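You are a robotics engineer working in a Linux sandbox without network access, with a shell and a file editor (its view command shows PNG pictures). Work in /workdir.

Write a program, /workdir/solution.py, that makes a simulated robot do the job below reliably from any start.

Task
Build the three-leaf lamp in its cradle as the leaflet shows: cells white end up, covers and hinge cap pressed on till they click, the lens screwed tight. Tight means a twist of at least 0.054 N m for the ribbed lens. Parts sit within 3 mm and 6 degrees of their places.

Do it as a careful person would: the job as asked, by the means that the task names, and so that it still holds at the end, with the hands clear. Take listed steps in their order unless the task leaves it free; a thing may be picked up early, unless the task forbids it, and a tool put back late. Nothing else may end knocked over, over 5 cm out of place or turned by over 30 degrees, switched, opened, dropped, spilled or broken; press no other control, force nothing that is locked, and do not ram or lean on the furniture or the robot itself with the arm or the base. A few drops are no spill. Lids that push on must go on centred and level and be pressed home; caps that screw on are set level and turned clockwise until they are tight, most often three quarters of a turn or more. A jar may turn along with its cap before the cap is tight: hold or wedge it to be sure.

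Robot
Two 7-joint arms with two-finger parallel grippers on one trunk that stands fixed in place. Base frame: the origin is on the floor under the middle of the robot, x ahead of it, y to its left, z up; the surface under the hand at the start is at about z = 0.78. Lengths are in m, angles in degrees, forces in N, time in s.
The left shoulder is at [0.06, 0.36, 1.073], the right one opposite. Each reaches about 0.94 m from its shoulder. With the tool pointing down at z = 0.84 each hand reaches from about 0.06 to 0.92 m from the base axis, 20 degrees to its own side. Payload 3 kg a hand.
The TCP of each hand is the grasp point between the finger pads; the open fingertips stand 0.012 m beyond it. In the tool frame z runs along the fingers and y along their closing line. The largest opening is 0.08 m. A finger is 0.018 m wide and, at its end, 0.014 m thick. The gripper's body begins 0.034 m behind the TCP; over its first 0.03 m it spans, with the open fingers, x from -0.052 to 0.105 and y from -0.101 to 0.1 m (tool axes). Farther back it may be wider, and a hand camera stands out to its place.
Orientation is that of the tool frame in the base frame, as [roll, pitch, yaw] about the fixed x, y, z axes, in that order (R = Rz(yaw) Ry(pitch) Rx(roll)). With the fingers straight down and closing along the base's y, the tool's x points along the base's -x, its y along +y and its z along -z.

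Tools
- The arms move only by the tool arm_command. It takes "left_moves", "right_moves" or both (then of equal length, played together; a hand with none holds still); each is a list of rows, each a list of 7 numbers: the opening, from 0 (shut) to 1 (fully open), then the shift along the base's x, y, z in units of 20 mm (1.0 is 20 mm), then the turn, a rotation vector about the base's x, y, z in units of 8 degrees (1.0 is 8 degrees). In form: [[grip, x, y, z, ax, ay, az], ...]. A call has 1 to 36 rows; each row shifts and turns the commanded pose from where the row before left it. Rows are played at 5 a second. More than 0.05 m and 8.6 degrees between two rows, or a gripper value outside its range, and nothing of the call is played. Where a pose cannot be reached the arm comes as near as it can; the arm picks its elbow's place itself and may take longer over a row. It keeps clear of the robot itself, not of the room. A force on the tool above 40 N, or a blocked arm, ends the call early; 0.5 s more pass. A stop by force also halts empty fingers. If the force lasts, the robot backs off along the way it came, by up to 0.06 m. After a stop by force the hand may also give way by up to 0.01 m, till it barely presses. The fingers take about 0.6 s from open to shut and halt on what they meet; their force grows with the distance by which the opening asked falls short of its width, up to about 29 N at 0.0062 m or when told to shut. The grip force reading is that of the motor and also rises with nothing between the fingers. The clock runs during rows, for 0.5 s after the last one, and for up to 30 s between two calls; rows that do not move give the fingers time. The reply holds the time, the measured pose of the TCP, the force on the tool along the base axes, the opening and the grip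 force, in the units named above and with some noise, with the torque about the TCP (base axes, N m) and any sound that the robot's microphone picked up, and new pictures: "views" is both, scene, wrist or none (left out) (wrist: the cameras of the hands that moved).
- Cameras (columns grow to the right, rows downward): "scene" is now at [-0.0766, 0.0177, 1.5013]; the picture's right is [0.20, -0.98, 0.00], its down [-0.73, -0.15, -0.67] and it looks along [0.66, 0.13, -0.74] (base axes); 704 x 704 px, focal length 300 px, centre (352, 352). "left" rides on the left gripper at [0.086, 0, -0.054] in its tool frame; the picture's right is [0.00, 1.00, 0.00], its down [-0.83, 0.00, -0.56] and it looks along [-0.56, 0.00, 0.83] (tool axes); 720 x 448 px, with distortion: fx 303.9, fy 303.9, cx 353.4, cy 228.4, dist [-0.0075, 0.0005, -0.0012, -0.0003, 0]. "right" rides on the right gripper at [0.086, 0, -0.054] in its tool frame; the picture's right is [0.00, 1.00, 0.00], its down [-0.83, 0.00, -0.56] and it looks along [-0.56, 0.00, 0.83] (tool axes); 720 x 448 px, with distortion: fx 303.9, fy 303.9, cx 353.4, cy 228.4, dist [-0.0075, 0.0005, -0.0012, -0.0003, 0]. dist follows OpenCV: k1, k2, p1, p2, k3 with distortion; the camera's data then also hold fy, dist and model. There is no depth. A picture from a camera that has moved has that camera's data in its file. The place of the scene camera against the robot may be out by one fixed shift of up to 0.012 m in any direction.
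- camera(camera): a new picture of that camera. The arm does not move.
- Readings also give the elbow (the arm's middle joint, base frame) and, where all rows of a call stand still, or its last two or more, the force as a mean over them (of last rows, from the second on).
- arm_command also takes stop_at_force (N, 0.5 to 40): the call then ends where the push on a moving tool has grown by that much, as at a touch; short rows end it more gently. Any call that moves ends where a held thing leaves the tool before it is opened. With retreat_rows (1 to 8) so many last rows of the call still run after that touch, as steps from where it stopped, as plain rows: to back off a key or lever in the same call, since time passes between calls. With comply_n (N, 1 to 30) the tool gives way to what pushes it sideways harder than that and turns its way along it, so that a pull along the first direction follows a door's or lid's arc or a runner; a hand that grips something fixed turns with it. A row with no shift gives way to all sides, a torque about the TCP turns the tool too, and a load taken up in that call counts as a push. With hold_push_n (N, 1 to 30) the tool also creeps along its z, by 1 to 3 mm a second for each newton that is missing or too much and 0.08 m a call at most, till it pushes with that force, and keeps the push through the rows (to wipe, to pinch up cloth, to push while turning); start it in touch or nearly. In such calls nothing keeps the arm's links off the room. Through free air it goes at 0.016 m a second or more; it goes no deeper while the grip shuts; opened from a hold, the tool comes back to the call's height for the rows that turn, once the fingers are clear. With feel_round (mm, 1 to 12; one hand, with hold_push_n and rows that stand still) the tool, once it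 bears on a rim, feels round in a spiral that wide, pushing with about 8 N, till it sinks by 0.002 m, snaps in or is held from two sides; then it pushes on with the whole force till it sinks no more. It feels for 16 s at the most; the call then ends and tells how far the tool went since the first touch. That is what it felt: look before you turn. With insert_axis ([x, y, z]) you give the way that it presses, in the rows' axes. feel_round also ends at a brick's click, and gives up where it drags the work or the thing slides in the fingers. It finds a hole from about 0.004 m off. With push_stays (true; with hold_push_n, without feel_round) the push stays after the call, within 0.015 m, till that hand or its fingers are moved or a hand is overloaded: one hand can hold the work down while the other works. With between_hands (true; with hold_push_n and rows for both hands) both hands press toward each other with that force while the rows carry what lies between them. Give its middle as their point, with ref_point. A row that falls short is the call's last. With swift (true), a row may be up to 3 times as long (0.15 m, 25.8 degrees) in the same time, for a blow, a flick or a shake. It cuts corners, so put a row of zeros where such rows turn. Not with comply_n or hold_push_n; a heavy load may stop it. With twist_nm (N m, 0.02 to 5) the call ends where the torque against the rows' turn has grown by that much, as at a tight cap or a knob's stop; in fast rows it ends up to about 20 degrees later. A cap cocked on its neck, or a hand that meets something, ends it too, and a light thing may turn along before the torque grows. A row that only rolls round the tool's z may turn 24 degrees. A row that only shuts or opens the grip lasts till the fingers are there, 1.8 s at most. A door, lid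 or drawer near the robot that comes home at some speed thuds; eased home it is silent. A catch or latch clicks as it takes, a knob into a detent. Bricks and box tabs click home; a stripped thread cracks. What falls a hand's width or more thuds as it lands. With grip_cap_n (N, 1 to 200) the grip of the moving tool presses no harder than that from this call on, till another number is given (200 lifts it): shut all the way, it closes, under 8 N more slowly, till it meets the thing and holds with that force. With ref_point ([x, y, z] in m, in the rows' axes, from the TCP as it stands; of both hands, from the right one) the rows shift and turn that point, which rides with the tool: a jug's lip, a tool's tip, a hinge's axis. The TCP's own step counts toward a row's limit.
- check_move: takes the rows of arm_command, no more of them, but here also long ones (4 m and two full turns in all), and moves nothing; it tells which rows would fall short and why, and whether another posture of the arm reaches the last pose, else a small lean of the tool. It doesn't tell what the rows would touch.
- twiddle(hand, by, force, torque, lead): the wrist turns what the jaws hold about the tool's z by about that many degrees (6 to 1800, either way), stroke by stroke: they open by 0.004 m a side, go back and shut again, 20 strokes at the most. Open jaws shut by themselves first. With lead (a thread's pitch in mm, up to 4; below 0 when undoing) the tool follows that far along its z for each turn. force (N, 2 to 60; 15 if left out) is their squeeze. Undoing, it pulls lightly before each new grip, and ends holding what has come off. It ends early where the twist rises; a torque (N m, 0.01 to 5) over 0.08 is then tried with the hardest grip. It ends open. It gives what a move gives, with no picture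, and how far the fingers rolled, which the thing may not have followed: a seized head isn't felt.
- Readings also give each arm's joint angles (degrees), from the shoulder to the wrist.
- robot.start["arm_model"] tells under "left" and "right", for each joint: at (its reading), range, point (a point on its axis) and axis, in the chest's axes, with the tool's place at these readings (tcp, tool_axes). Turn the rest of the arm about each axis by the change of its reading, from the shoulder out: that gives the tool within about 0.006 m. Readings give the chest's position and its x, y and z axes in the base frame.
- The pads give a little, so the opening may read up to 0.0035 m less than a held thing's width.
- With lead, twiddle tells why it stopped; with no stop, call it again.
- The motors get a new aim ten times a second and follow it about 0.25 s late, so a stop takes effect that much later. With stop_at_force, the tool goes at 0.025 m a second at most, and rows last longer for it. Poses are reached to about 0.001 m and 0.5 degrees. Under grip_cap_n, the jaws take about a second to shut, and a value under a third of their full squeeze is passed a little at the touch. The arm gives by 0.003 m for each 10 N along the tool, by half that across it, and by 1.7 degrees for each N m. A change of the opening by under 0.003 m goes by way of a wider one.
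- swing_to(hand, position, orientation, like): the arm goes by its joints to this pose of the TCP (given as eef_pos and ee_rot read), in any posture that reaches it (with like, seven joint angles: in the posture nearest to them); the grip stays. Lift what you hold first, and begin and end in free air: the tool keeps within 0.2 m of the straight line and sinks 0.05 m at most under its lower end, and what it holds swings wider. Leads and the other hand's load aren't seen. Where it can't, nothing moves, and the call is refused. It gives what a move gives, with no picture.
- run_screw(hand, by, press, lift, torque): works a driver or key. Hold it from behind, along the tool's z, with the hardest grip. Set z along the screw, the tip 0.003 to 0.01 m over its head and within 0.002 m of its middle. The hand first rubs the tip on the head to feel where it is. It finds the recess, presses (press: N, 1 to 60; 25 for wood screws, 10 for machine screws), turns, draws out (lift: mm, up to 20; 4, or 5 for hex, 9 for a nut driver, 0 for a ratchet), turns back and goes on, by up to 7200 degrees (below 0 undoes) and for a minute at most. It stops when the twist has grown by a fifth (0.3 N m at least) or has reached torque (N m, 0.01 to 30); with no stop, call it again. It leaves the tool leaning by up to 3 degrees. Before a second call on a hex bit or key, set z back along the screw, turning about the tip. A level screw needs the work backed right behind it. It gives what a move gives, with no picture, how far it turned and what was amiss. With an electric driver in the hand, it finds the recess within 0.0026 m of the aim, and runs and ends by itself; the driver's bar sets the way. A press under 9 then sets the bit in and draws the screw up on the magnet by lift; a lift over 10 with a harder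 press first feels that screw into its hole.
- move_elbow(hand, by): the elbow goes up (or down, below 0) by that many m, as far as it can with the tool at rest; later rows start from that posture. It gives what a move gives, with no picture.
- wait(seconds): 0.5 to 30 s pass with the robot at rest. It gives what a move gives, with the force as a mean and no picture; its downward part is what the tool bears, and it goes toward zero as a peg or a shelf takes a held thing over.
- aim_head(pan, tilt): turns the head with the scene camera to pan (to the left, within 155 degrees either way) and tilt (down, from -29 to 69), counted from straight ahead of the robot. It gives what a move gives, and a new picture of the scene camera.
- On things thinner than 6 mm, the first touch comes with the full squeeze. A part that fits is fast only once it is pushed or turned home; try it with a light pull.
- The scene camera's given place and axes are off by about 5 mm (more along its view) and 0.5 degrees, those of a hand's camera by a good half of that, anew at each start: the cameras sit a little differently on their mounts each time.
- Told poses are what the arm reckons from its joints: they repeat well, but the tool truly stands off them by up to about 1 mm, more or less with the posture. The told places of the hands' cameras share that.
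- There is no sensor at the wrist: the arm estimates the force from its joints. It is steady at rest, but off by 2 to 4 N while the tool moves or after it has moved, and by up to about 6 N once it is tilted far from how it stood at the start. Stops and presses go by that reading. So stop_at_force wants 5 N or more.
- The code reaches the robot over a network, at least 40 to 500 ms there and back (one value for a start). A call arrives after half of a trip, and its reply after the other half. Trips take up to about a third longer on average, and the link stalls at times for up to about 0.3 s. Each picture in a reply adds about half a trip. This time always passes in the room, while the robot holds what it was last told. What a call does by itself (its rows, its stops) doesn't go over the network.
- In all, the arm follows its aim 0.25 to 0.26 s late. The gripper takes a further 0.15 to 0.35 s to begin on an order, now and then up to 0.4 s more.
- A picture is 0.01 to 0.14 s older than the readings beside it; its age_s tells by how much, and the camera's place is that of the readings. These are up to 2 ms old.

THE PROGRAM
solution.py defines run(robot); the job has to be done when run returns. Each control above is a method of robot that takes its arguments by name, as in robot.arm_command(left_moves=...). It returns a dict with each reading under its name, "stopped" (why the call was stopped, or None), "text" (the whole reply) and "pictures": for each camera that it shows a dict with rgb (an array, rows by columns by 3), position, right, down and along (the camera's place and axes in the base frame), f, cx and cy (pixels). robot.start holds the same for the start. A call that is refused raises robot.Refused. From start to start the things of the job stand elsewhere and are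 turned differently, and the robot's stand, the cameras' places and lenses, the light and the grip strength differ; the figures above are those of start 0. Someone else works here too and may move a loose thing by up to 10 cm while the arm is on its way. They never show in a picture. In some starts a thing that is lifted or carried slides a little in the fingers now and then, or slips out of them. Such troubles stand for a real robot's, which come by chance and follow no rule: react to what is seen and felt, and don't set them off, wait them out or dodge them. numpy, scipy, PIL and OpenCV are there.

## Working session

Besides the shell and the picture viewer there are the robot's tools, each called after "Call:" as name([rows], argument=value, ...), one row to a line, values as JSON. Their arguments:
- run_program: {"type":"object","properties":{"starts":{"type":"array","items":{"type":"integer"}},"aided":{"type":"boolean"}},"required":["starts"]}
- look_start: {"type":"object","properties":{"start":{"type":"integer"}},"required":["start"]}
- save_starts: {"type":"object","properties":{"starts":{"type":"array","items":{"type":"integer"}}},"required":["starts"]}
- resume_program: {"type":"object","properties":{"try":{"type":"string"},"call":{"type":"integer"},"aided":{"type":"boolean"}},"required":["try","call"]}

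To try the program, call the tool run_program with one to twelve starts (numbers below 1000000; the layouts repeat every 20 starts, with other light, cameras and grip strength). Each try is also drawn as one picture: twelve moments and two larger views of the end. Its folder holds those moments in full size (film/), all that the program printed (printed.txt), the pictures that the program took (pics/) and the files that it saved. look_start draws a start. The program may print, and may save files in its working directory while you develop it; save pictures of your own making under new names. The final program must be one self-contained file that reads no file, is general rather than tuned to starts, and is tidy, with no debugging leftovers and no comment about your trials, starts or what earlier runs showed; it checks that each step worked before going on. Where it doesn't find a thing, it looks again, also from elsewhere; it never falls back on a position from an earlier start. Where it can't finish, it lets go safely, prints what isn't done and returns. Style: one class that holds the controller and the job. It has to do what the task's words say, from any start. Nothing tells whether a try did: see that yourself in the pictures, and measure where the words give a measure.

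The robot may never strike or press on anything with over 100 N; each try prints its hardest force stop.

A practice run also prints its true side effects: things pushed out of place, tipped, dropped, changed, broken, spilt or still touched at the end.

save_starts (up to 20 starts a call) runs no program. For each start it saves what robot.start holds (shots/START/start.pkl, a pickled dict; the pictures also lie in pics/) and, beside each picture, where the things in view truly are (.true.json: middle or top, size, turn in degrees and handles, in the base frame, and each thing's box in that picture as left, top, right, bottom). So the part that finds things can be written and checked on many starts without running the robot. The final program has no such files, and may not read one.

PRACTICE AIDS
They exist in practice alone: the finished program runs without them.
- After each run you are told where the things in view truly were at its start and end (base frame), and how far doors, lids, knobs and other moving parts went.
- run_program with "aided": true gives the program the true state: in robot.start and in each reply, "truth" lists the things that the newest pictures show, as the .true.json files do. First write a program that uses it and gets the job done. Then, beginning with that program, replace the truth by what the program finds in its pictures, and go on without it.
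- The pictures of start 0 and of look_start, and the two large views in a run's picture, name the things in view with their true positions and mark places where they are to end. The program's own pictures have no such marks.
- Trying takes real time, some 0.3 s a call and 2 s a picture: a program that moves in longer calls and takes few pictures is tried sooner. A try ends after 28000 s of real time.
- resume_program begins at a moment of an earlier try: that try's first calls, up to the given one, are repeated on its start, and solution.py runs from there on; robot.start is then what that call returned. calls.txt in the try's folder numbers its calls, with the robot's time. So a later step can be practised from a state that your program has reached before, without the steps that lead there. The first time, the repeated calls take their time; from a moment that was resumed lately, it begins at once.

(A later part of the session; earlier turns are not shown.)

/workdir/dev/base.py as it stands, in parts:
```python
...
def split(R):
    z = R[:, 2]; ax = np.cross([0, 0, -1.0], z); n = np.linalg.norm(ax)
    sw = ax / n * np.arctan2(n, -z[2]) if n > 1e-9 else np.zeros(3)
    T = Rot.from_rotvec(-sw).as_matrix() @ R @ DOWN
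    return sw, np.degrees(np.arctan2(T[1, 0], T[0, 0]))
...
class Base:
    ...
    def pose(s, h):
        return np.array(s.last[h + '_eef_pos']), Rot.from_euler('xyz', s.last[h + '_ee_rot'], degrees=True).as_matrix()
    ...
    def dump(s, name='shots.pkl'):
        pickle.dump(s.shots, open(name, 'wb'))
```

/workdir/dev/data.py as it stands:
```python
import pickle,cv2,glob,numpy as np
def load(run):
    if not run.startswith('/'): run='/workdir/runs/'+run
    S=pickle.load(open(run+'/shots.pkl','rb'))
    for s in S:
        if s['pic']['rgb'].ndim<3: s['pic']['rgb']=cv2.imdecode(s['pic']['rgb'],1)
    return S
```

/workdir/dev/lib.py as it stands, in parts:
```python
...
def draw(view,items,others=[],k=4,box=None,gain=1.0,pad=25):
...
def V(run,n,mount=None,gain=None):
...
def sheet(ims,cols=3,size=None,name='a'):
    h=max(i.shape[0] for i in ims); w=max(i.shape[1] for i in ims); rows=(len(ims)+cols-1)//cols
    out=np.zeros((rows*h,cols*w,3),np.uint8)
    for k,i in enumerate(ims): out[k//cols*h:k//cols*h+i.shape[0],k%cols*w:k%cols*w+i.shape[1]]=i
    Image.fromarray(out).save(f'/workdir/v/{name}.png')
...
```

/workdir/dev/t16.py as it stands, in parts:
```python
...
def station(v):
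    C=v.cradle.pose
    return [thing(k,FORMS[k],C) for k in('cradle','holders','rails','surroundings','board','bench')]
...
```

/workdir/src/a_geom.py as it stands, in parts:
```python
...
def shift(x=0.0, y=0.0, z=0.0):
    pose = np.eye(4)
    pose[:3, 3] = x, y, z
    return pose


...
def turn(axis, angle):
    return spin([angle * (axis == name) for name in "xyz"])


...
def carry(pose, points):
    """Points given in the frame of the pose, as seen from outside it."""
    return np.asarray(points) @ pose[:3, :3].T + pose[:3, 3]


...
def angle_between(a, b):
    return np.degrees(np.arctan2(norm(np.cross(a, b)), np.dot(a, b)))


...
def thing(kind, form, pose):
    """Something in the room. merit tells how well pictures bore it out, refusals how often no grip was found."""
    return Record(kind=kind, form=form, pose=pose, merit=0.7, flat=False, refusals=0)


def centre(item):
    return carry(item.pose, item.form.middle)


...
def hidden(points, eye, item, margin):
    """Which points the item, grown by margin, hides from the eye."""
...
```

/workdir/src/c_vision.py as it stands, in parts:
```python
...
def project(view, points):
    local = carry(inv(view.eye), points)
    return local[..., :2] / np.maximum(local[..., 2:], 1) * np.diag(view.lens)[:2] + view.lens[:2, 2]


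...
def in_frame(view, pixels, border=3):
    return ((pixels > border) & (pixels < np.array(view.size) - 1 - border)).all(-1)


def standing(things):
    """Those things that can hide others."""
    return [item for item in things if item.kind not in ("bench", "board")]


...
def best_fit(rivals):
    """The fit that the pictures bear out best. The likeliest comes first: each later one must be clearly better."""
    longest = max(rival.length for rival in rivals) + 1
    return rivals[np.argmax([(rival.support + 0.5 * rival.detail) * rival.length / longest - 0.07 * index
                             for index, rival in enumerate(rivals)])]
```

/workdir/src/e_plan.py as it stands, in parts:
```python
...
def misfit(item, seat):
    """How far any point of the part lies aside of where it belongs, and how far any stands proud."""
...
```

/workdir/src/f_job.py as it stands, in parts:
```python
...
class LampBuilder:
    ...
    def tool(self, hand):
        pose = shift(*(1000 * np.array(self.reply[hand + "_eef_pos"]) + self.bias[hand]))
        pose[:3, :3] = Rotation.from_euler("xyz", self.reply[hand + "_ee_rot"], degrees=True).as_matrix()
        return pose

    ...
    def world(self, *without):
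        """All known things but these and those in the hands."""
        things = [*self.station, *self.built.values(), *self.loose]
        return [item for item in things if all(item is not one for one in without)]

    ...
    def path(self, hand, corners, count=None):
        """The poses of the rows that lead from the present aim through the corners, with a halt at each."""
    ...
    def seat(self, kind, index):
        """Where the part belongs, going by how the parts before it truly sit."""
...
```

```bash
cd /workdir; cat dev/lib.py | head -60; sed -n 1,30p dev/t37.py
```

```text
import glob,sys
import warnings; warnings.simplefilter('ignore')
exec(''.join(open(f).read() for f in sorted(glob.glob('/workdir/src/[a-f]_*.py'))))
from data import load
from meas import tile
from PIL import Image
NOMINAL=shift(86,0,-54)@np.block([[Rotation.from_euler('xyz',[-34.23,0,90],degrees=True).as_matrix(),np.zeros((3,1))],[np.zeros((1,3)),np.ones((1,1))]])
def toolpose(st,h):
    T=shift(*np.array(st[h+'_eef_pos'])*1000); T[:3,:3]=Rotation.from_euler('xyz',st[h+'_ee_rot'],degrees=True).as_matrix(); return T
def toldeye(p):
    T=shift(*np.array(p['position'])*1000); T[:3,:3]=Rotation.from_matrix(np.array([p['right'],p['down'],p['along']]).T).as_matrix(); return T
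def draw(view,items,others=[],k=4,box=None,gain=1.0,pad=25):
    e=visible_edges(items,view,others,1500)
    if box is None:
        lo=np.maximum(e.pixels.min(0)-pad,0).astype(int); hi=np.minimum(e.pixels.max(0)+pad,view.size).astype(int); box=(*lo,*hi)
    x0,y0,x1,y1=box
    if k>20: k=k/max(x1-x0,y1-y0)
    im=cv2.resize(np.clip(view.rgb[y0:y1,x0:x1]*gain,0,255).astype(np.uint8),None,fx=k,fy=k,interpolation=cv2.INTER_CUBIC)
    for p,r in zip(e.pixels,e.rim):
        q=((p-(x0,y0)+0.5)*k-0.5)
        cv2.circle(im,tuple((q*16).round().astype(int).tolist()),12,(0,255,0) if r else (0,200,255),-1,cv2.LINE_AA,4)
    return im
def six(T): return np.r_[T[:3,3],rotvec(T)]
np.set_printoptions(precision=2,suppress=True,linewidth=200)
import pickle
def calT(c): return shift(*c[:3]*1000)@spin(np.degrees(c[3:]))
def boardgain(s,S,eye):
    v=Record(eye=eye,lens=np.array([[s['pic']['f'],0,s['pic']['cx']],[0,s['pic']['f'],s['pic']['cy']],[0,0,1]]),size=(720,448))
    P=np.array([[x,y,788] for x in np.linspace(-80,110,12) for y in np.linspace(-360,360,40)])+(S[0],S[1],0)
    uv=project(v,P).round().astype(int); ok=(uv[:,0]>0)&(uv[:,0]<719)&(uv[:,1]>0)&(uv[:,1]<300)
    return BOARD_RGB/np.median(s['pic']['rgb'][uv[ok,1],uv[ok,0]],0)
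def views12(run,hand='left',names=None,S=(600,0),cal='cal12.pkl'):
    c=calT(pickle.load(open('/workdir/dev/'+cal,'rb'))[hand]); out=[]
    shots=load(run)
    g=np.nanmedian([boardgain(s,S,toldeye(s['pic'])) for s in shots if s['hand']==hand],0)
    for i,s in enumerate(shots):
        if s['hand']!=hand or (names and s['name'] not in names): continue
        v=make_view(s['pic'],toldeye(s['pic'])@c,g); v.shot=s; v.i=i; v.tool=toolpose(s['state'],hand)
        v.fingers=[thing('fingers',finger_form(round(s['state'][hand+'_width']*1000)),v.tool)]
        out.append(v)
    return out
import copy,os
def calib(shots,h,S0):
    sh=[s for s in shots if s['hand']==h and s['state'][h+'_width']>0.079 and s['name'] in('cradle','survey')]
    g=np.nanmedian([boardgain(s,S0,toldeye(s['pic'])) for s in sh],0)
    V=[make_view(s['pic'],NOMINAL,g) for s in sh[:7]]
    pads=[thing('f',pad_form(80),np.eye(4))]
    mount=inv(fit(pads,V,[],[3,3,4,.02,.02,.02]).motion)@NOMINAL; E=[]
    for s,v in zip(sh,V):
        if s['name']!='cradle': continue
        T=toolpose(s['state'],h); v.eye=T@mount; v.fingers=[thing('fingers',finger_form(80),T)]
        ff=fit([thing('c',FORMS['cradle'],shift(S0[0]+1.2,S0[1],787.6))],[v],[],[2,2,2,.5,.5,.5]); E.append(rotvec(inv(T)@inv(ff.motion)@T))
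    mount=spin(np.median(E,0)*(1,1,0))@mount
    for v in V: v.eye=mount; v.fingers=[]
    f=fit(pads,V,[],[.7,.7,.7,.01,.01,.5]); mount=inv(f.motion)@mount
    return mount,g
CALRUN={'start12':('004_start12',(600,0)),'start0':('003_start0',(500,150))}
def getviews(run,names=None,idx=None):
    shots=load(run); key=run.split('_')[1]
    cr,S0=CALRUN.get(key,(run,None))
from t32 import *
def fromview(run,n):
    v=V(run,n); b=Fake(0); b.station=v.station; b.cradle=v.station[0]; b.built=v.built; b.loose=v.loose; return b,v
if __name__=='__main__':
    b,v=fromview('023_start9',84)
    part=[p for p in b.loose if p.kind=='strip'][0]; print(six(part.pose))
    things=b.world(part); seat=b.seat('strip',2); hands=b.hands_for(centre(part)); print(hands)
    direct=by_family(partial(best_placement,seat_places('strip',seat),things))
    for h in SIDE: print(h,[direct(h,g).cost for g in GRIPS['strip'][:4]])
    for g in GRIPS['strip']:
        p=part.pose@g.take
        if p[2,2]<-0.4 and g.pose[0,0]>0: print(g.pose[:3,3].round(),g.pose[:3,2].round(1),'%.1f'%strain('right',p),'room %.1f'%hand_room(p,37,things),clears_part('strip',g),next(handovers('strip',direct,things,'right',g),NO_WAY).cost)
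```

```bash
cd /workdir; grep -n -A12 "^def V\|^def raw\|^def sheet" dev/lib.py | cut -c1-230; cd dev; python - <<'E'
from lib import *
R='041_start86'; ims=[]
for n in (124,125,126,127):
    v=V(R,n); nx=V(R,n+1)
    it=[thing('strip',FORMS['strip'],v.tool@h.pose) for h in nx.held.values()]
    ims.append(draw(v,it,[],k=1.5,box=(180,120,540,420)))
for n in (133,135):
    v=V(R,n); ims.append(draw(v,[thing('strip',FORMS['strip'],v.built['leaf',2].pose@shift(z=3))],[],k=1.5,box=(180,40,540,340)))
Image.fromarray(np.vstack([np.hstack(ims[:3]),np.hstack(ims[3:])])).save('/workdir/v/a.png')
E
```

```text
86:def V(run,n,mount=None,gain=None):
87-    d=pickle.load(open(f'{rundir(run)}/v{n:03d}.pkl','rb'))
88-    v=make_view(d['pic'],d['tool']@(d['mount'] if mount is None else mount),d['gain'] if gain is None else gain); v.tool=d['tool']; v.hand=d['hand']; v.d=d; v.picture=d['pic']
89-    v.fingers=hand_things(d['tool'],d['width'])[:1]+hand_things(*d['other'])
90-    T=lambda e:thing(e[0],FORMS[e[0]],e[1])
91-    v.station=[T(e) for e in d['station']]; v.loose=[T(e) for e in d['loose']]; v.built={k:T(e) for k,e in d['built'].items()}
92-    v.held=[thing(e[0],FORMS[e[0]],d['tool']@e[1]) for k,e in d['held'].items() if k==d['hand']]
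93-    v.world=v.station+list(v.built.values())+v.loose; v.truth=d['truth']; v.caller=d['caller']
94-    return v
95:def sheet(ims,cols=3,size=None,name='a'):
96-    h=max(i.shape[0] for i in ims); w=max(i.shape[1] for i in ims); rows=(len(ims)+cols-1)//cols
97-    out=np.zeros((rows*h,cols*w,3),np.uint8)
98-    for k,i in enumerate(ims): out[k//cols*h:k//cols*h+i.shape[0],k%cols*w:k%cols*w+i.shape[1]]=i
99-    Image.fromarray(out).save(f'/workdir/v/{name}.png')
100:def raw(v,gain=1.0): return np.clip(v.rgb*gain,0,255).astype(np.uint8)Traceback (most recent call last):
  File "<stdin>", line 5, in <module>
AttributeError: 'list' object has no attribute 'values'
```

View /workdir/v/a.png

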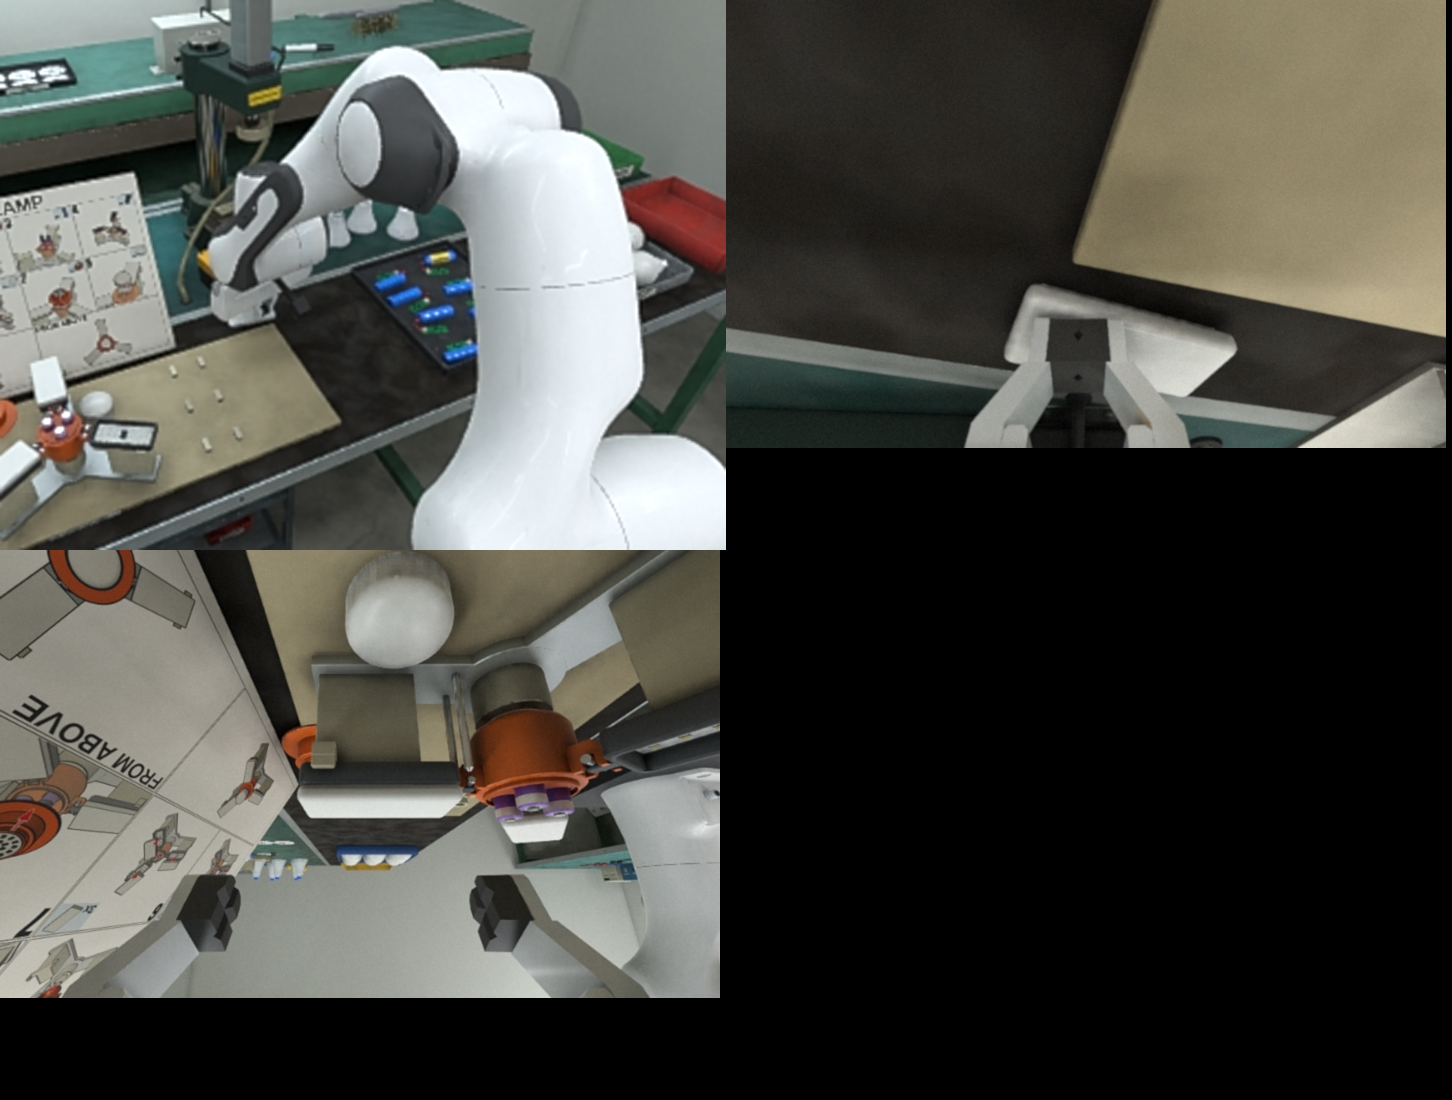

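```bash
cd /workdir/dev; python - <<'E'
from lib import *
R='041_start86'; ims=[]
for n in (124,125,126,127):
    v=V(R,n); nx=V(R,n+1)
    it=[thing('strip',FORMS['strip'],v.tool@inv(nx.tool)@h.pose) for h in nx.held]
    ims.append(draw(v,it,[],k=1.4,box=(180,120,540,420)))
for n in (133,135):
    v=V(R,n); ims.append(draw(v,[thing('strip',FORMS['strip'],v.built['leaf',2].pose@shift(z=3))],[],k=1.4,box=(180,60,540,360)))
sheet(ims,3)
E
```

```text
(no output)
```

View /workdir/v/a.png

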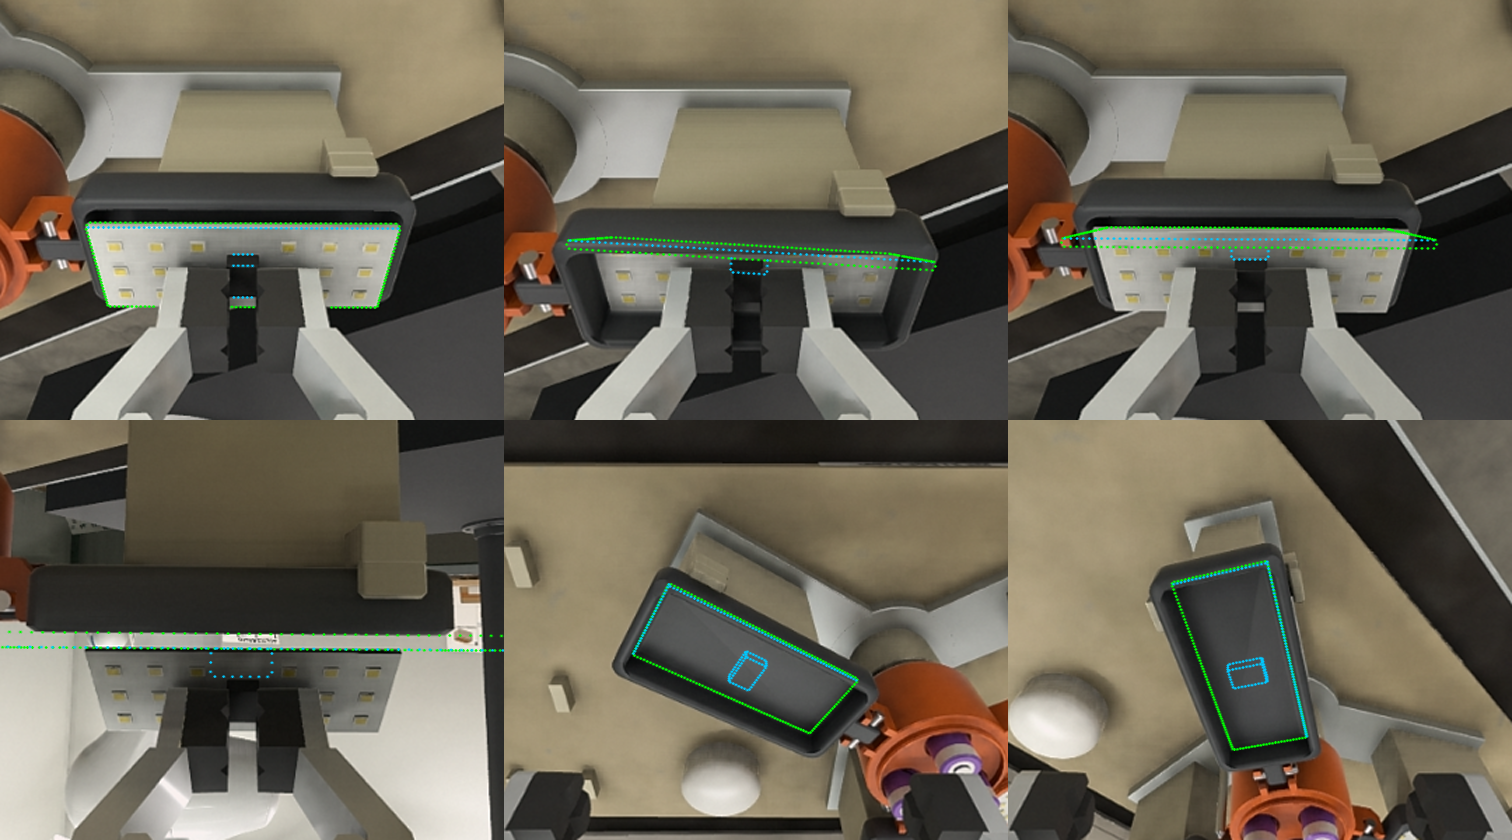

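```bash
cd /workdir; awk '/== install \(.cover., 2/{f=1} /== install \(.cap/{f=0} f' runs/041_start83/log.txt | grep -v ODD | cut -c1-200 | sed 's/ bias.*//' | awk 'NR<=16 || NR>=31' 
```

```text
== install ('cover', 2) call 349 t 584.1 cpu 133 v 115 snaps 2
  located v117 cover 0.93  (716.4 -270.2 784.4 | yaw 72.1 tilt 17.5) e-t [-0.7  0.3 -0.4] y-108.0 t18
  plan direct right cost 11.95 grip [-10.9   0.   19.8] [ 0.3  0.  -0.9] cam -0.9 twist [15. -1. 24.] w 40 open 66 drop 0 cpu 5
   #359 arm_command right [ 717.2 -281.2  804.1] F [-2.3, 1.4, 1.7] w 0.066 stop: None heard: None
  grasp v118 (716.3 -269.8 784.7 | yaw 72.2 tilt 18.9) e-t [-0.7  0.6 -0.2] y-108.0 t18 width 39.6
   held v119 change [-2.3 -0.1 -1.1 -3.6 -5.1  0.6] to place (3.8 0.8 35.1 | yaw 0.4 tilt 6.3) e-t [-1.2  0.4  0.4] y-119.0 t10
   held v120 change [-1.5 -1.2  0.  -4.3  0.2  1.3] to place (1.7 -0.3 10.9 | yaw -0.3 tilt 4.6) e-t [0.  0.3 1.3] y-120.0 t5
   held v121 change [ 0.  -0.1 -0.  -0.2  0.   0.1] to place (0.4 -0.1 7.2 | yaw -0.3 tilt 0.6) e-t [0.7 0.6 0.6] y-120.0 t1
   #369 arm_command right [500.6 -35.8 885.9] F [-1.7, 0.8, 2.7] w 0.0396 stop: stopped in row 1 (right hand): F heard: None
   held v122 change [ 0.1 -0.   0.  -0.  -0.1 -0. ] to place (0.7 0.4 2.9 | yaw -0.3 tilt 0.7) e-t [0.4 1.  0.3] y-120.0 t1
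   held v123 change [-0.2 -0.   0.   0.   0.1 -0. ] to place (0.5 0.0 15.4 | yaw -0.3 tilt 0.6) e-t [0.7 0.8 0.8] y-120.0 t1
   held v124 change [ 0.   0.  -0.   0.   0.   0.1] to place (0.6 0.1 10.4 | yaw -0.4 tilt 0.6) e-t [0.7 0.8 0.8] y-120.0 t1
   held v125 change [-0.1 -0.   0.1  0.1 -0.   0. ] to place (0.6 -0.0 6.9 | yaw -0.4 tilt 0.7) e-t [0.8 0.8 0.3] y-120.0 t1
   #377 arm_command right [500.7 -35.9 886. ] F [-1.1, 0.0, 2.2] w 0.0396 stop: stopped in row 2 (right hand): F heard: None
   held v126 change [ 0.2  0.  -0.  -0.  -0.1 -0. ] to place (0.6 0.3 3.1 | yaw -0.4 tilt 0.7) e-t [0.5 0.9 0.5] y-120.0 t1
   held v127 change [-0.2 -0.   0.   0.   0.1 -0. ] to place (0.4 0.1 15.6 | yaw -0.4 tilt 0.6) e-t [0.6 0.7 1. ] y-120.0 t1
   held v139 change [-0.1 -0.  -0.1  0.   0.1 -0. ] to place (0.8 0.2 15.7 | yaw -0.1 tilt 0.6) e-t [-0.3  0.1  1.2] y-120.0 t1
   held v140 change [ 0. -0. -0. -0.  0.  0.] to place (-0.1 -0.3 9.6 | yaw -0.1 tilt 0.6) e-t [-0.3  1.   1.1] y-120.0 t1
   held v141 change [-0.1  0.   0.1  0.1 -0.1  0. ] to place (0.1 -0.4 6.4 | yaw -0.2 tilt 0.6) e-t [-0.2  1.2  0.9] y-120.0 t1
   #409 arm_command right [500.8 -36.3 886.1] F [-1.6, -0.1, 2.1] w 0.0394 stop: stopped in row 1 (right hand): F heard: None
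   held v142 change [ 0.2  0.  -0.  -0.  -0.1 -0. ] to place (0.1 0.1 3.1 | yaw -0.1 tilt 0.7) e-t [0.4 0.4 0.5] y-120.0 t1
   held v143 change [-0.1 -0.  -0.  -0.   0.1  0. ] to place (0.1 -0.1 15.5 | yaw -0.2 tilt 0.6) e-t [0.6 0.3 0.9] y-120.0 t1
  SETBACK the cover does not go into its place call 412 v 143
  set down
   held v144 change [-0.4  0.   0.3  0.  -0.1  0. ] to place (-10.5 5.3 43.0 | yaw -0.1 tilt 0.2) e-t [-0.2  1.7  0.6] y-90.0 t17
   #421 arm_command right [ 551.4 -281.1  818.3] F [-2.5, -1.6, 2.8] w 0.0396 stop: None heard: None
   at (549.6 -271.5 797.9 | yaw 89.8 tilt 16.8)
== install ('cover', 2) call 423 t 684.0 cpu 150 v 144 snaps 2
  located v146 cover 1.02 flat (550.1 -274.3 787.8 | yaw 89.7 tilt 0.1) e-t [ 0.1 -0.3  0.3] y-90.0 t0
  plan direct right cost 1.89 grip [-0.  0. 17.] [ 0.  0. -1.] cam -1.0 twist [0. 0. 0.] w 40 open 54 drop 0 cpu 0
   #432 arm_command right [ 550.1 -273.7  804.9] F [-1.6, -0.5, 0.3] w 0.054 stop: None heard: None
  grasp v147 (549.4 -273.1 788.2 | yaw 89.8 tilt 0.2) e-t [-0.5  0.9  0.7] y-90.0 t0 width 39.2
   held v148 change [-0.7 -0.1  2.3 -0.1  0.3  0.1] to place (0.9 -0.5 29.7 | yaw 0.2 tilt 0.3) e-t [-0.3 -0.   1. ] y-120.0 t0
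   held v149 change [-0.1  0.   0.1  0.1 -0.   0. ] to place (0.3 -0.3 9.9 | yaw 0.1 tilt 0.2) e-t [0.3 0.7 0.3] y-120.0 t0
   held v150 change [ 0. -0. -0. -0. -0. -0.] to place (0.3 -0.4 6.9 | yaw 0.1 tilt 0.2) e-t [0.4 0.6 0.2] y-120.0 t0
   #442 arm_command right [509.4 -24.8 885.3] F [-1.4, 0.3, 1.3] w 0.0388 stop: stopped in row 2 (right hand): F heard: snap
   held v151 change [-0.1  0.  -0.   0.   0.3  0. ] to place (0.2 -0.0 0.3 | yaw 0.0 tilt 0.6) e-t [0.1 0.8 0.6] y-120.0 t0
  inspect v152 0.94 (0.5 0.1 -0.1 | yaw 0.7 tilt 0.6) misfit 1.1 0.4 e-t [0.1 0.6 0.3] y-120.0 t0
== press_home () call 447 t 716.8 cpu 153 v 152 snaps 3
  press cover 25
   #449 arm_command right [509.9 -24.4 890.6] F [-1.4, -1.3, 1.8] w 0.0 stop: stopped in row 2 (right hand): F heard: None
```

```bash
cd /workdir/dev; cat > t70.py <<'E'
from lib import *
import re,os
def colour_share(item, views, others):
    skin, shares = carry(item.pose, item.form.skin), []
    for view in views:
        eye = view.eye[:3, 3]
        points = skin[in_frame(view, project(view, skin)) & ~hidden(skin, eye, item, -0.15)]
        for other in standing(others) + view.fingers:
            points = points[~hidden(points, eye, other, 1)]
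        x, y = project(view, points).round().astype(int).T
        shares += list(view.colours[item.form.main, y, x])
    return sum(shares) / (len(shares) + 3)
class B(LampBuilder):
    def __init__(s,v): s.station=v.station; s.cradle=v.station[0]; s.built=dict(v.built); s.loose=v.loose
def test(v,key,built):
    b=B(v); b.built=built; kind=key[0]; seat=b.seat(*key)
    rivals=((seat,(0.7,0.7,0.4,0.7,0.7,1.2)),(seat,(2,2,3,4,4,3)),(shift(z=5)@seat,(2,2,4,8,8,4)))
    r=best_fit([fit([thing(kind,FORMS[kind],p)],[v],b.world(),sp) for p,sp in rivals]); it=r.items[0]
    m=min((misfit(it,seat@turn('z',a)) for a in FITTING[kind].turns[:3]),key=lambda m:m[0])
    return (r.support,r.detail,colour_share(it,[v],b.world()),*m,r.length)
if __name__=='__main__':
    out=[]
    for d in sorted(sum((glob.glob(f'/workdir/runs/{r}_*') for r in sys.argv[2:]),[])):
        run=os.path.basename(d); key=None; last={}
        for l in open(d+'/log.txt'):
            m=re.match(r"== install \('(\w+)', (\d)",l)
            if m: key=(m[1],int(m[2]))
            elif l.startswith('=='): key=None
            m=re.match(r"  inspect v(\d+)",l)
            if m and key: last[key]=int(m[1])
        for key,n in last.items():
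            v=V(run,n); k,i=key
            if key in v.built: continue
            out.append((run,n,k,True,*test(v,key,dict(v.built))))
            b=B(v); built=dict(v.built); built[key]=thing(k,FORMS[k],b.seat(*key))
            nxt={'hub':[('cell',0),('leaf',1),('cap',0)],'cell':[('cell',i+1)] if i<2 else [('cap',0),('leaf',0)],'leaf':[('strip',i),('cover',i)],'strip':[('cover',i)],'cap':[('lens',0)]}.get(k,[])
            for q in nxt: out.append((run,n,q[0],False,*test(v,q,built)))
        v=V(run,12); 
        if v.station: out.append((run,12,'hub',False,*test(v,('hub',0),{})))
    pickle.dump(out,open(sys.argv[1],'wb'))
E
(OMP_NUM_THREADS=1 python t70.py /tmp/a.pkl 041 034 & OMP_NUM_THREADS=1 python t70.py /tmp/b.pkl 038 035 031; wait) 2>&1 | tail -5; python - <<'E'
import pickle,numpy as np
np.set_printoptions(precision=2,suppress=True,linewidth=200)
o=pickle.load(open('/tmp/a.pkl','rb'))+pickle.load(open('/tmp/b.pkl','rb'))
for k in 'hub cell leaf strip cover cap lens'.split():
    for t in (True,False):
        a=np.array([r[4:] for r in o if r[2]==k and r[3]==t]); 
        if not len(a): continue
        ok=(a[:,0]>0.3)&(a[:,3]<3)&(a[:,4]<2)
        print(k,t,len(a),'pass',ok.sum(),'support',np.percentile(a[:,0],[0,5,50,95,100]),'colour',np.percentile(a[:,2],[0,5,50,95,100]),'detail',np.percentile(a[:,1],[0,50,100]), 'passing colour max %.2f'%a[ok,2].max() if ok.any() and not t else '')
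E
```

```text
hub True 36 pass 36 support [0.52 0.54 0.58 0.61 0.68] colour [0.55 0.63 0.68 0.74 0.76] detail [0.27 0.32 0.33] 
hub False 38 pass 0 support [0.03 0.04 0.06 0.07 0.07] colour [0. 0. 0. 0. 0.] detail [-0.08 -0.06 -0.05] 
cell True 108 pass 84 support [0.45 0.48 0.71 0.78 0.8 ] colour [0.19 0.25 0.35 0.4  0.42] detail [0.19 0.22 0.25] 
cell False 108 pass 0 support [0.07 0.08 0.18 0.29 0.3 ] colour [0.   0.   0.   0.   0.01] detail [-0.06  0.06  0.13] 
leaf True 108 pass 108 support [0.65 0.69 0.74 0.78 0.79] colour [0.81 0.81 0.83 0.86 0.87] detail [0.27 0.33 0.36] 
leaf False 72 pass 0 support [0.02 0.03 0.05 0.09 0.17] colour [0.   0.   0.   0.01 0.04] detail [-0.05  0.03  0.07] 
strip True 108 pass 107 support [0.32 0.82 0.91 0.94 0.95] colour [0.04 0.65 0.73 0.83 0.86] detail [0.01 0.17 0.34] 
strip False 108 pass 59 support [0.2  0.24 0.33 0.4  0.42] colour [0.   0.01 0.14 0.56 0.68] detail [-0.05 -0.05  0.01] passing colour max 0.68
cover True 105 pass 105 support [0.86 0.91 0.94 0.96 0.96] colour [0.87 0.93 0.95 0.98 0.98] detail [0. 0. 0.] 
cover False 216 pass 20 support [0.19 0.21 0.26 0.45 0.53] colour [0.04 0.07 0.36 0.53 0.57] detail [0. 0. 0.] passing colour max 0.54
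cap True 35 pass 35 support [0.58 0.61 0.7  0.76 0.77] colour [0.59 0.61 0.66 0.67 0.67] detail [0.3  0.32 0.32] 
cap False 72 pass 0 support [0.14 0.15 0.19 0.24 0.27] colour [0.36 0.38 0.4  0.52 0.59] detail [-0.06 -0.04 -0.  ] 
lens True 34 pass 34 support [0.63 0.69 0.74 0.79 0.81] colour [0.73 0.73 0.76 0.8  0.82] detail [0. 0. 0.] 
lens False 35 pass 0 support [0.11 0.11 0.24 0.3  0.33] colour [0.18 0.2  0.36 0.48 0.54] detail [0. 0. 0.] 
```

```bash
cd /workdir/dev; cat > t71.py <<'E'
from t70 import *
def bbc(item): return centre(item) if item.kind=='hub' else carry(item.pose,(item.form.low+item.form.high)/2)
def err(it,truth):
    c=[t for t in truth if t['name'].split()[-1]==it.kind]
    if not c: return (np.nan,np.nan)
    t=min(c,key=lambda t:norm(np.array(t['centre'])*1000-bbc(it)))
    return norm(np.array(t['centre'])*1000-bbc(it))-(5 if it.kind=='hub' else 0),abs(angle_between(it.pose[:3,2],UP)-(t.get('tilt') or 0))
out=[]
for d in sorted(sum((glob.glob(f'/workdir/runs/{r}_*') for r in sys.argv[2:]),[])):
    run=os.path.basename(d); L=open(d+'/log.txt').read().split('\n'); prev=''
    for i,l in enumerate(L):
        if 'ODD' in l: continue
        m=re.match(r"   held v(\d+) change \[(.*?)\]",l)
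        if m:
            ch=np.array(m[2].split(),float)
            if prev.startswith(('   #','  grasp')) or norm(ch[:3])>2 or norm(ch[3:])>3:
                v=V(run,int(m[1])); it=v.held[0]
                rv=[fit([it],[v],v.world,sp,v.tool,v.tool[:3,3]) for sp in ((1.2,0.6,1.2,3,2.4,2),(4,0.6,4,6,8,3),(10,0.6,10,3,20,2))]
                out.append((run,int(m[1]),it.kind,np.array([(r.support,r.detail,r.length,colour_share(r.items[0],[v],v.world),*err(r.items[0],v.truth),r.shown) for r in rv])))
        prev=l
pickle.dump(out,open(sys.argv[1],'wb'))
E
time (OMP_NUM_THREADS=1 python t71.py /tmp/c.pkl 041 034 030 & OMP_NUM_THREADS=1 python t71.py /tmp/d.pkl 038 035 031 033; wait) 2>&1 | tail -5; cat > t72.py <<'E'
import pickle,numpy as np
np.set_printoptions(precision=2,suppress=True,linewidth=200)
o=pickle.load(open('/tmp/c.pkl','rb'))+pickle.load(open('/tmp/d.pkl','rb'))
def old(a): return np.argmax((a[:,0]+.5*a[:,1])*a[:,2]/(a[:,2].max()+1)-.07*np.arange(3))
def new(a): return np.argmax((a[:,0]+.5*a[:,1])*a[:,2]/(a[:,2].max()+1)*(a[:,3]+.05)/(a[:,3].max()+.05)-.07*np.arange(3))
def new2(a): return np.argmax((a[:,0]+.5*a[:,1])*np.sqrt(a[:,2]/(a[:,2].max()+1))*(a[:,3]+.05)/(a[:,3].max()+.05)-.07*np.arange(3))
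bad=lambda r:r[4]>3.5 or r[5]>5
print(len(o),[sum(bad(a[f(a)]) for *_,a in o) for f in(old,new,new2)],sum(all(bad(r) for r in a) for *_,a in o))
for run,n,k,a in o:
    c=[f(a) for f in (old,new,new2)]
    if any(bad(a[i]) for i in c) and not all(bad(r) for r in a): print(run,n,k,c); print(a)
print([(r[-5:],n,k,round(a[old(a),4],1),round(a[old(a),5])) for r,n,k,a in o if all(bad(x) for x in a)][:40])
E
python t72.py
```

```text
Traceback (most recent call last):
  File "/workdir/dev/t71.py", line 10, in <module>
    run=os.path.basename(d); L=open(d+'/log.txt').read().split('\n'); prev=''
                               ~~~~^^^^^^^^^^^^^^
FileNotFoundError: [Errno 2] No such file or directory: '/workdir/runs/033_start57/log.txt'
real	2m7.096s
user	2m40.295s
sys	0m2.274s
Traceback (most recent call last):
  File "/workdir/dev/t72.py", line 3, in <module>
    o=pickle.load(open('/tmp/c.pkl','rb'))+pickle.load(open('/tmp/d.pkl','rb'))
                                                       ~~~~^^^^^^^^^^^^^^^^^^^
FileNotFoundError: [Errno 2] No such file or directory: '/tmp/d.pkl'
```

```bash
cd /workdir/dev; time (OMP_NUM_THREADS=1 python t71.py /tmp/d.pkl 038 035 & OMP_NUM_THREADS=1 python t71.py /tmp/e.pkl 031 028; wait) 2>&1 | tail -4; sed -i "s#pickle.load(open('/tmp/d.pkl','rb'))#pickle.load(open('/tmp/d.pkl','rb'))+pickle.load(open('/tmp/e.pkl','rb'))#" t72.py; python t72.py | head -90
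```

```text
1313 [np.int64(18), np.int64(21), np.int64(26)] 9
030_start24 40 cell [np.int64(0), np.int64(2), np.int64(2)]
[[  0.35   0.41 203.37   0.36   0.77   1.64   0.38]
 [  0.36   0.39 207.41   0.34   2.29   2.35   0.39]
 [  0.55   0.25 169.11   0.54   5.36  17.66   0.44]]
030_start25 35 cell [np.int64(0), np.int64(0), np.int64(2)]
[[  0.46   0.38 225.12   0.42   0.36   1.79   0.4 ]
 [  0.45   0.38 226.89   0.41   0.71   1.98   0.39]
 [  0.52   0.31 181.97   0.63   7.46  17.15   0.44]]
034_start63 119 cover [np.int64(0), np.int64(1), np.int64(1)]
[[  0.52   0.   585.09   0.86   3.67   0.6    1.  ]
 [  0.65   0.   523.33   0.95   3.72   0.38   0.97]
 [  0.6    0.   538.74   0.93   2.12   0.27   0.99]]
034_start63 134 cover [np.int64(0), np.int64(0), np.int64(0)]
[[  0.73   0.   391.63   0.91   3.55   0.18   0.78]
 [  0.73   0.   395.69   0.87   2.25   0.44   0.78]
 [  0.73   0.   394.04   0.91   4.12   0.06   0.79]]
034_start65 36 cell [np.int64(0), np.int64(0), np.int64(2)]
[[  0.41   0.38 202.06   0.41   0.51   1.04   0.38]
 [  0.42   0.38 201.57   0.41   1.31   0.98   0.38]
 [  0.52   0.26 156.88   0.6    7.99  18.05   0.42]]
034_start66 59 leaf [np.int64(1), np.int64(1), np.int64(0)]
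[[   0.75    0.18  908.48    0.95    5.24    2.69    0.93]
 [   0.75    0.31 1006.88    0.89    0.82    0.43    0.92]
 [   0.75    0.31 1006.36    0.89    0.82    0.46    0.92]]
041_start77 45 cell [np.int64(1), np.int64(1), np.int64(1)]
[[  0.51   0.2  282.6    0.17   1.06   0.37   0.63]
 [  0.65   0.2  274.9    0.21   5.01   1.39   0.64]
 [  0.66   0.2  276.28   0.21   5.51   1.46   0.64]]
041_start82 35 cell [np.int64(0), np.int64(0), np.int64(2)]
[[  0.35   0.35 228.14   0.38   1.     1.5    0.43]
 [  0.35   0.35 231.21   0.37   1.19   1.6    0.43]
 [  0.47   0.21 181.39   0.56   6.63  16.68   0.48]]
041_start84 56 leaf [np.int64(2), np.int64(0), np.int64(0)]
[[  0.69   0.08 758.43   0.96   8.52   1.79   0.92]
 [  0.68   0.08 754.78   0.96   8.5    1.95   0.92]
 [  0.71   0.2  848.62   0.9    1.03   0.57   0.92]]
041_start85 95 strip [np.int64(2), np.int64(0), np.int64(0)]
[[  0.65   0.12 198.28   0.47   1.03   0.13   0.27]
 [  0.62   0.07 199.02   0.58   4.57   1.61   0.27]
 [  0.48  -0.07 495.31   0.41   7.43   1.64   0.6 ]]
035_start70 49 cell [np.int64(0), np.int64(0), np.int64(2)]
[[  0.44   0.42 211.45   0.39   1.27   1.34   0.38]
 [  0.44   0.42 216.53   0.43   1.6    1.45   0.39]
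 [  0.55   0.3  166.74   0.62   8.82  19.32   0.44]]
035_start73 52 cell [np.int64(0), np.int64(2), np.int64(2)]
[[  0.33   0.38 213.26   0.4    0.88   1.48   0.39]
 [  0.32   0.38 210.57   0.41   1.79   1.67   0.38]
 [  0.5    0.28 171.77   0.59   6.19  18.36   0.44]]
035_start73 150 cover [np.int64(0), np.int64(0), np.int64(0)]
[[  0.76   0.   399.86   0.91   4.43   0.67   0.79]
 [  0.76   0.   400.56   0.91   4.85   0.65   0.79]
 [  0.73   0.   408.33   0.88   3.19   0.54   0.79]]
038_start72 127 cover [np.int64(1), np.int64(1), np.int64(1)]
[[  0.66   0.   476.14   0.92   1.11   0.08   0.73]
 [  0.71   0.   563.75   0.95   3.69   1.15   0.84]
 [  0.71   0.   563.76   0.95   3.7    1.14   0.84]]
028_start12 104 strip [np.int64(1), np.int64(1), np.int64(2)]
[[  0.44   0.16  92.08   0.12   3.18   1.55   0.13]
 [  0.3    0.06 266.27   0.44   4.76   2.43   0.34]
 [  0.45   0.12 189.56   0.44   4.13   0.94   0.25]]
028_start14 101 strip [np.int64(1), np.int64(1), np.int64(1)]
[[  0.68   0.22  58.48   0.     2.36   1.81   0.09]
 [  0.47  -0.03 529.81   0.38   7.09   2.26   0.63]
 [  0.47  -0.03 528.79   0.38   7.19   2.4    0.63]]
028_start18 90 strip [np.int64(1), np.int64(1), np.int64(1)]
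[[  0.48   0.15  95.85   0.1    2.53   1.27   0.14]
 [  0.48   0.08 197.51   0.48   4.1    0.66   0.28]
 [  0.47   0.09 196.23   0.47   3.92   1.38   0.27]]
031_start46 56 leaf [np.int64(1), np.int64(0), np.int64(0)]
[[  0.7    0.13 874.03   0.94   6.43   1.96   0.92]
 [  0.66   0.26 983.44   0.88   0.8    0.11   0.92]
 [  0.77   0.11 819.48   0.95  10.63   3.57   0.92]]
[('art24', 94, 'leaf', np.float64(4.8), 1), ('art24', 95, 'leaf', np.float64(4.6), 0), ('art43', 141, 'cover', np.float64(4.3), 1), ('art43', 145, 'cover', np.float64(3.9), 1), ('art86', 126, 'strip', np.float64(12.5), 50), ('art86', 127, 'strip', np.float64(15.3), 50), ('art86', 128, 'strip', np.float64(48.0), 42), ('art86', 130, 'strip', np.float64(63.3), 39), ('art86', 131, 'strip', np.float64(64.8), 48)]
real	1m0.808s
user	1m47.102s
sys	0m1.091s
```

```bash
cd /workdir/dev; python - <<'E'
import re
s=open('t72.py').read()
s=re.sub(r"def new\(a\).*\n","def new(a,c=1.2): return np.argmax((a[:,0]+.5*a[:,1])*np.minimum(a[:,2]/(min(a[:,2].max(),c*a[0,2])+1),1)-.07*np.arange(3))\n",s)
s=re.sub(r"def new2\(a\).*\n","def new2(a): return new(a,1.1)\n",s)
s=s.replace("if any(bad(a[i]) for i in c) and not all(bad(r) for r in a)","if len(set(c))>1").replace("k,c)","k,list(map(int,c)))")
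s=s[:s.index("print([(r[-5:]")]
open('t72.py','w').write(s)
E
python t72.py | head -60
```

```text
1313 [np.int64(18), np.int64(14), np.int64(14)] 9
030_start24 133 strip [2, 0, 0]
[[  0.4    0.14  96.32   0.01   1.81   1.48   0.14]
 [  0.37   0.14 101.35   0.26   1.89   1.44   0.14]
 [  0.43   0.08 188.93   0.4    2.47   4.35   0.25]]
041_start85 95 strip [2, 0, 0]
[[  0.65   0.12 198.28   0.47   1.03   0.13   0.27]
 [  0.62   0.07 199.02   0.58   4.57   1.61   0.27]
 [  0.48  -0.07 495.31   0.41   7.43   1.64   0.6 ]]
041_start86 130 strip [2, 0, 0]
[[   0.53   -0.02 1285.97    0.74   48.29   43.23    1.  ]
 [   0.38    0.1  1454.2     0.75   52.3    41.9     1.  ]
 [   0.46    0.1  1850.87    0.23   63.28   39.06    1.  ]]
028_start12 104 strip [1, 0, 0]
[[  0.44   0.16  92.08   0.12   3.18   1.55   0.13]
 [  0.3    0.06 266.27   0.44   4.76   2.43   0.34]
 [  0.45   0.12 189.56   0.44   4.13   0.94   0.25]]
028_start14 101 strip [1, 0, 0]
[[  0.68   0.22  58.48   0.     2.36   1.81   0.09]
 [  0.47  -0.03 529.81   0.38   7.09   2.26   0.63]
 [  0.47  -0.03 528.79   0.38   7.19   2.4    0.63]]
028_start18 90 strip [1, 0, 0]
[[  0.48   0.15  95.85   0.1    2.53   1.27   0.14]
 [  0.48   0.08 197.51   0.48   4.1    0.66   0.28]
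 [  0.47   0.09 196.23   0.47   3.92   1.38   0.27]]
```

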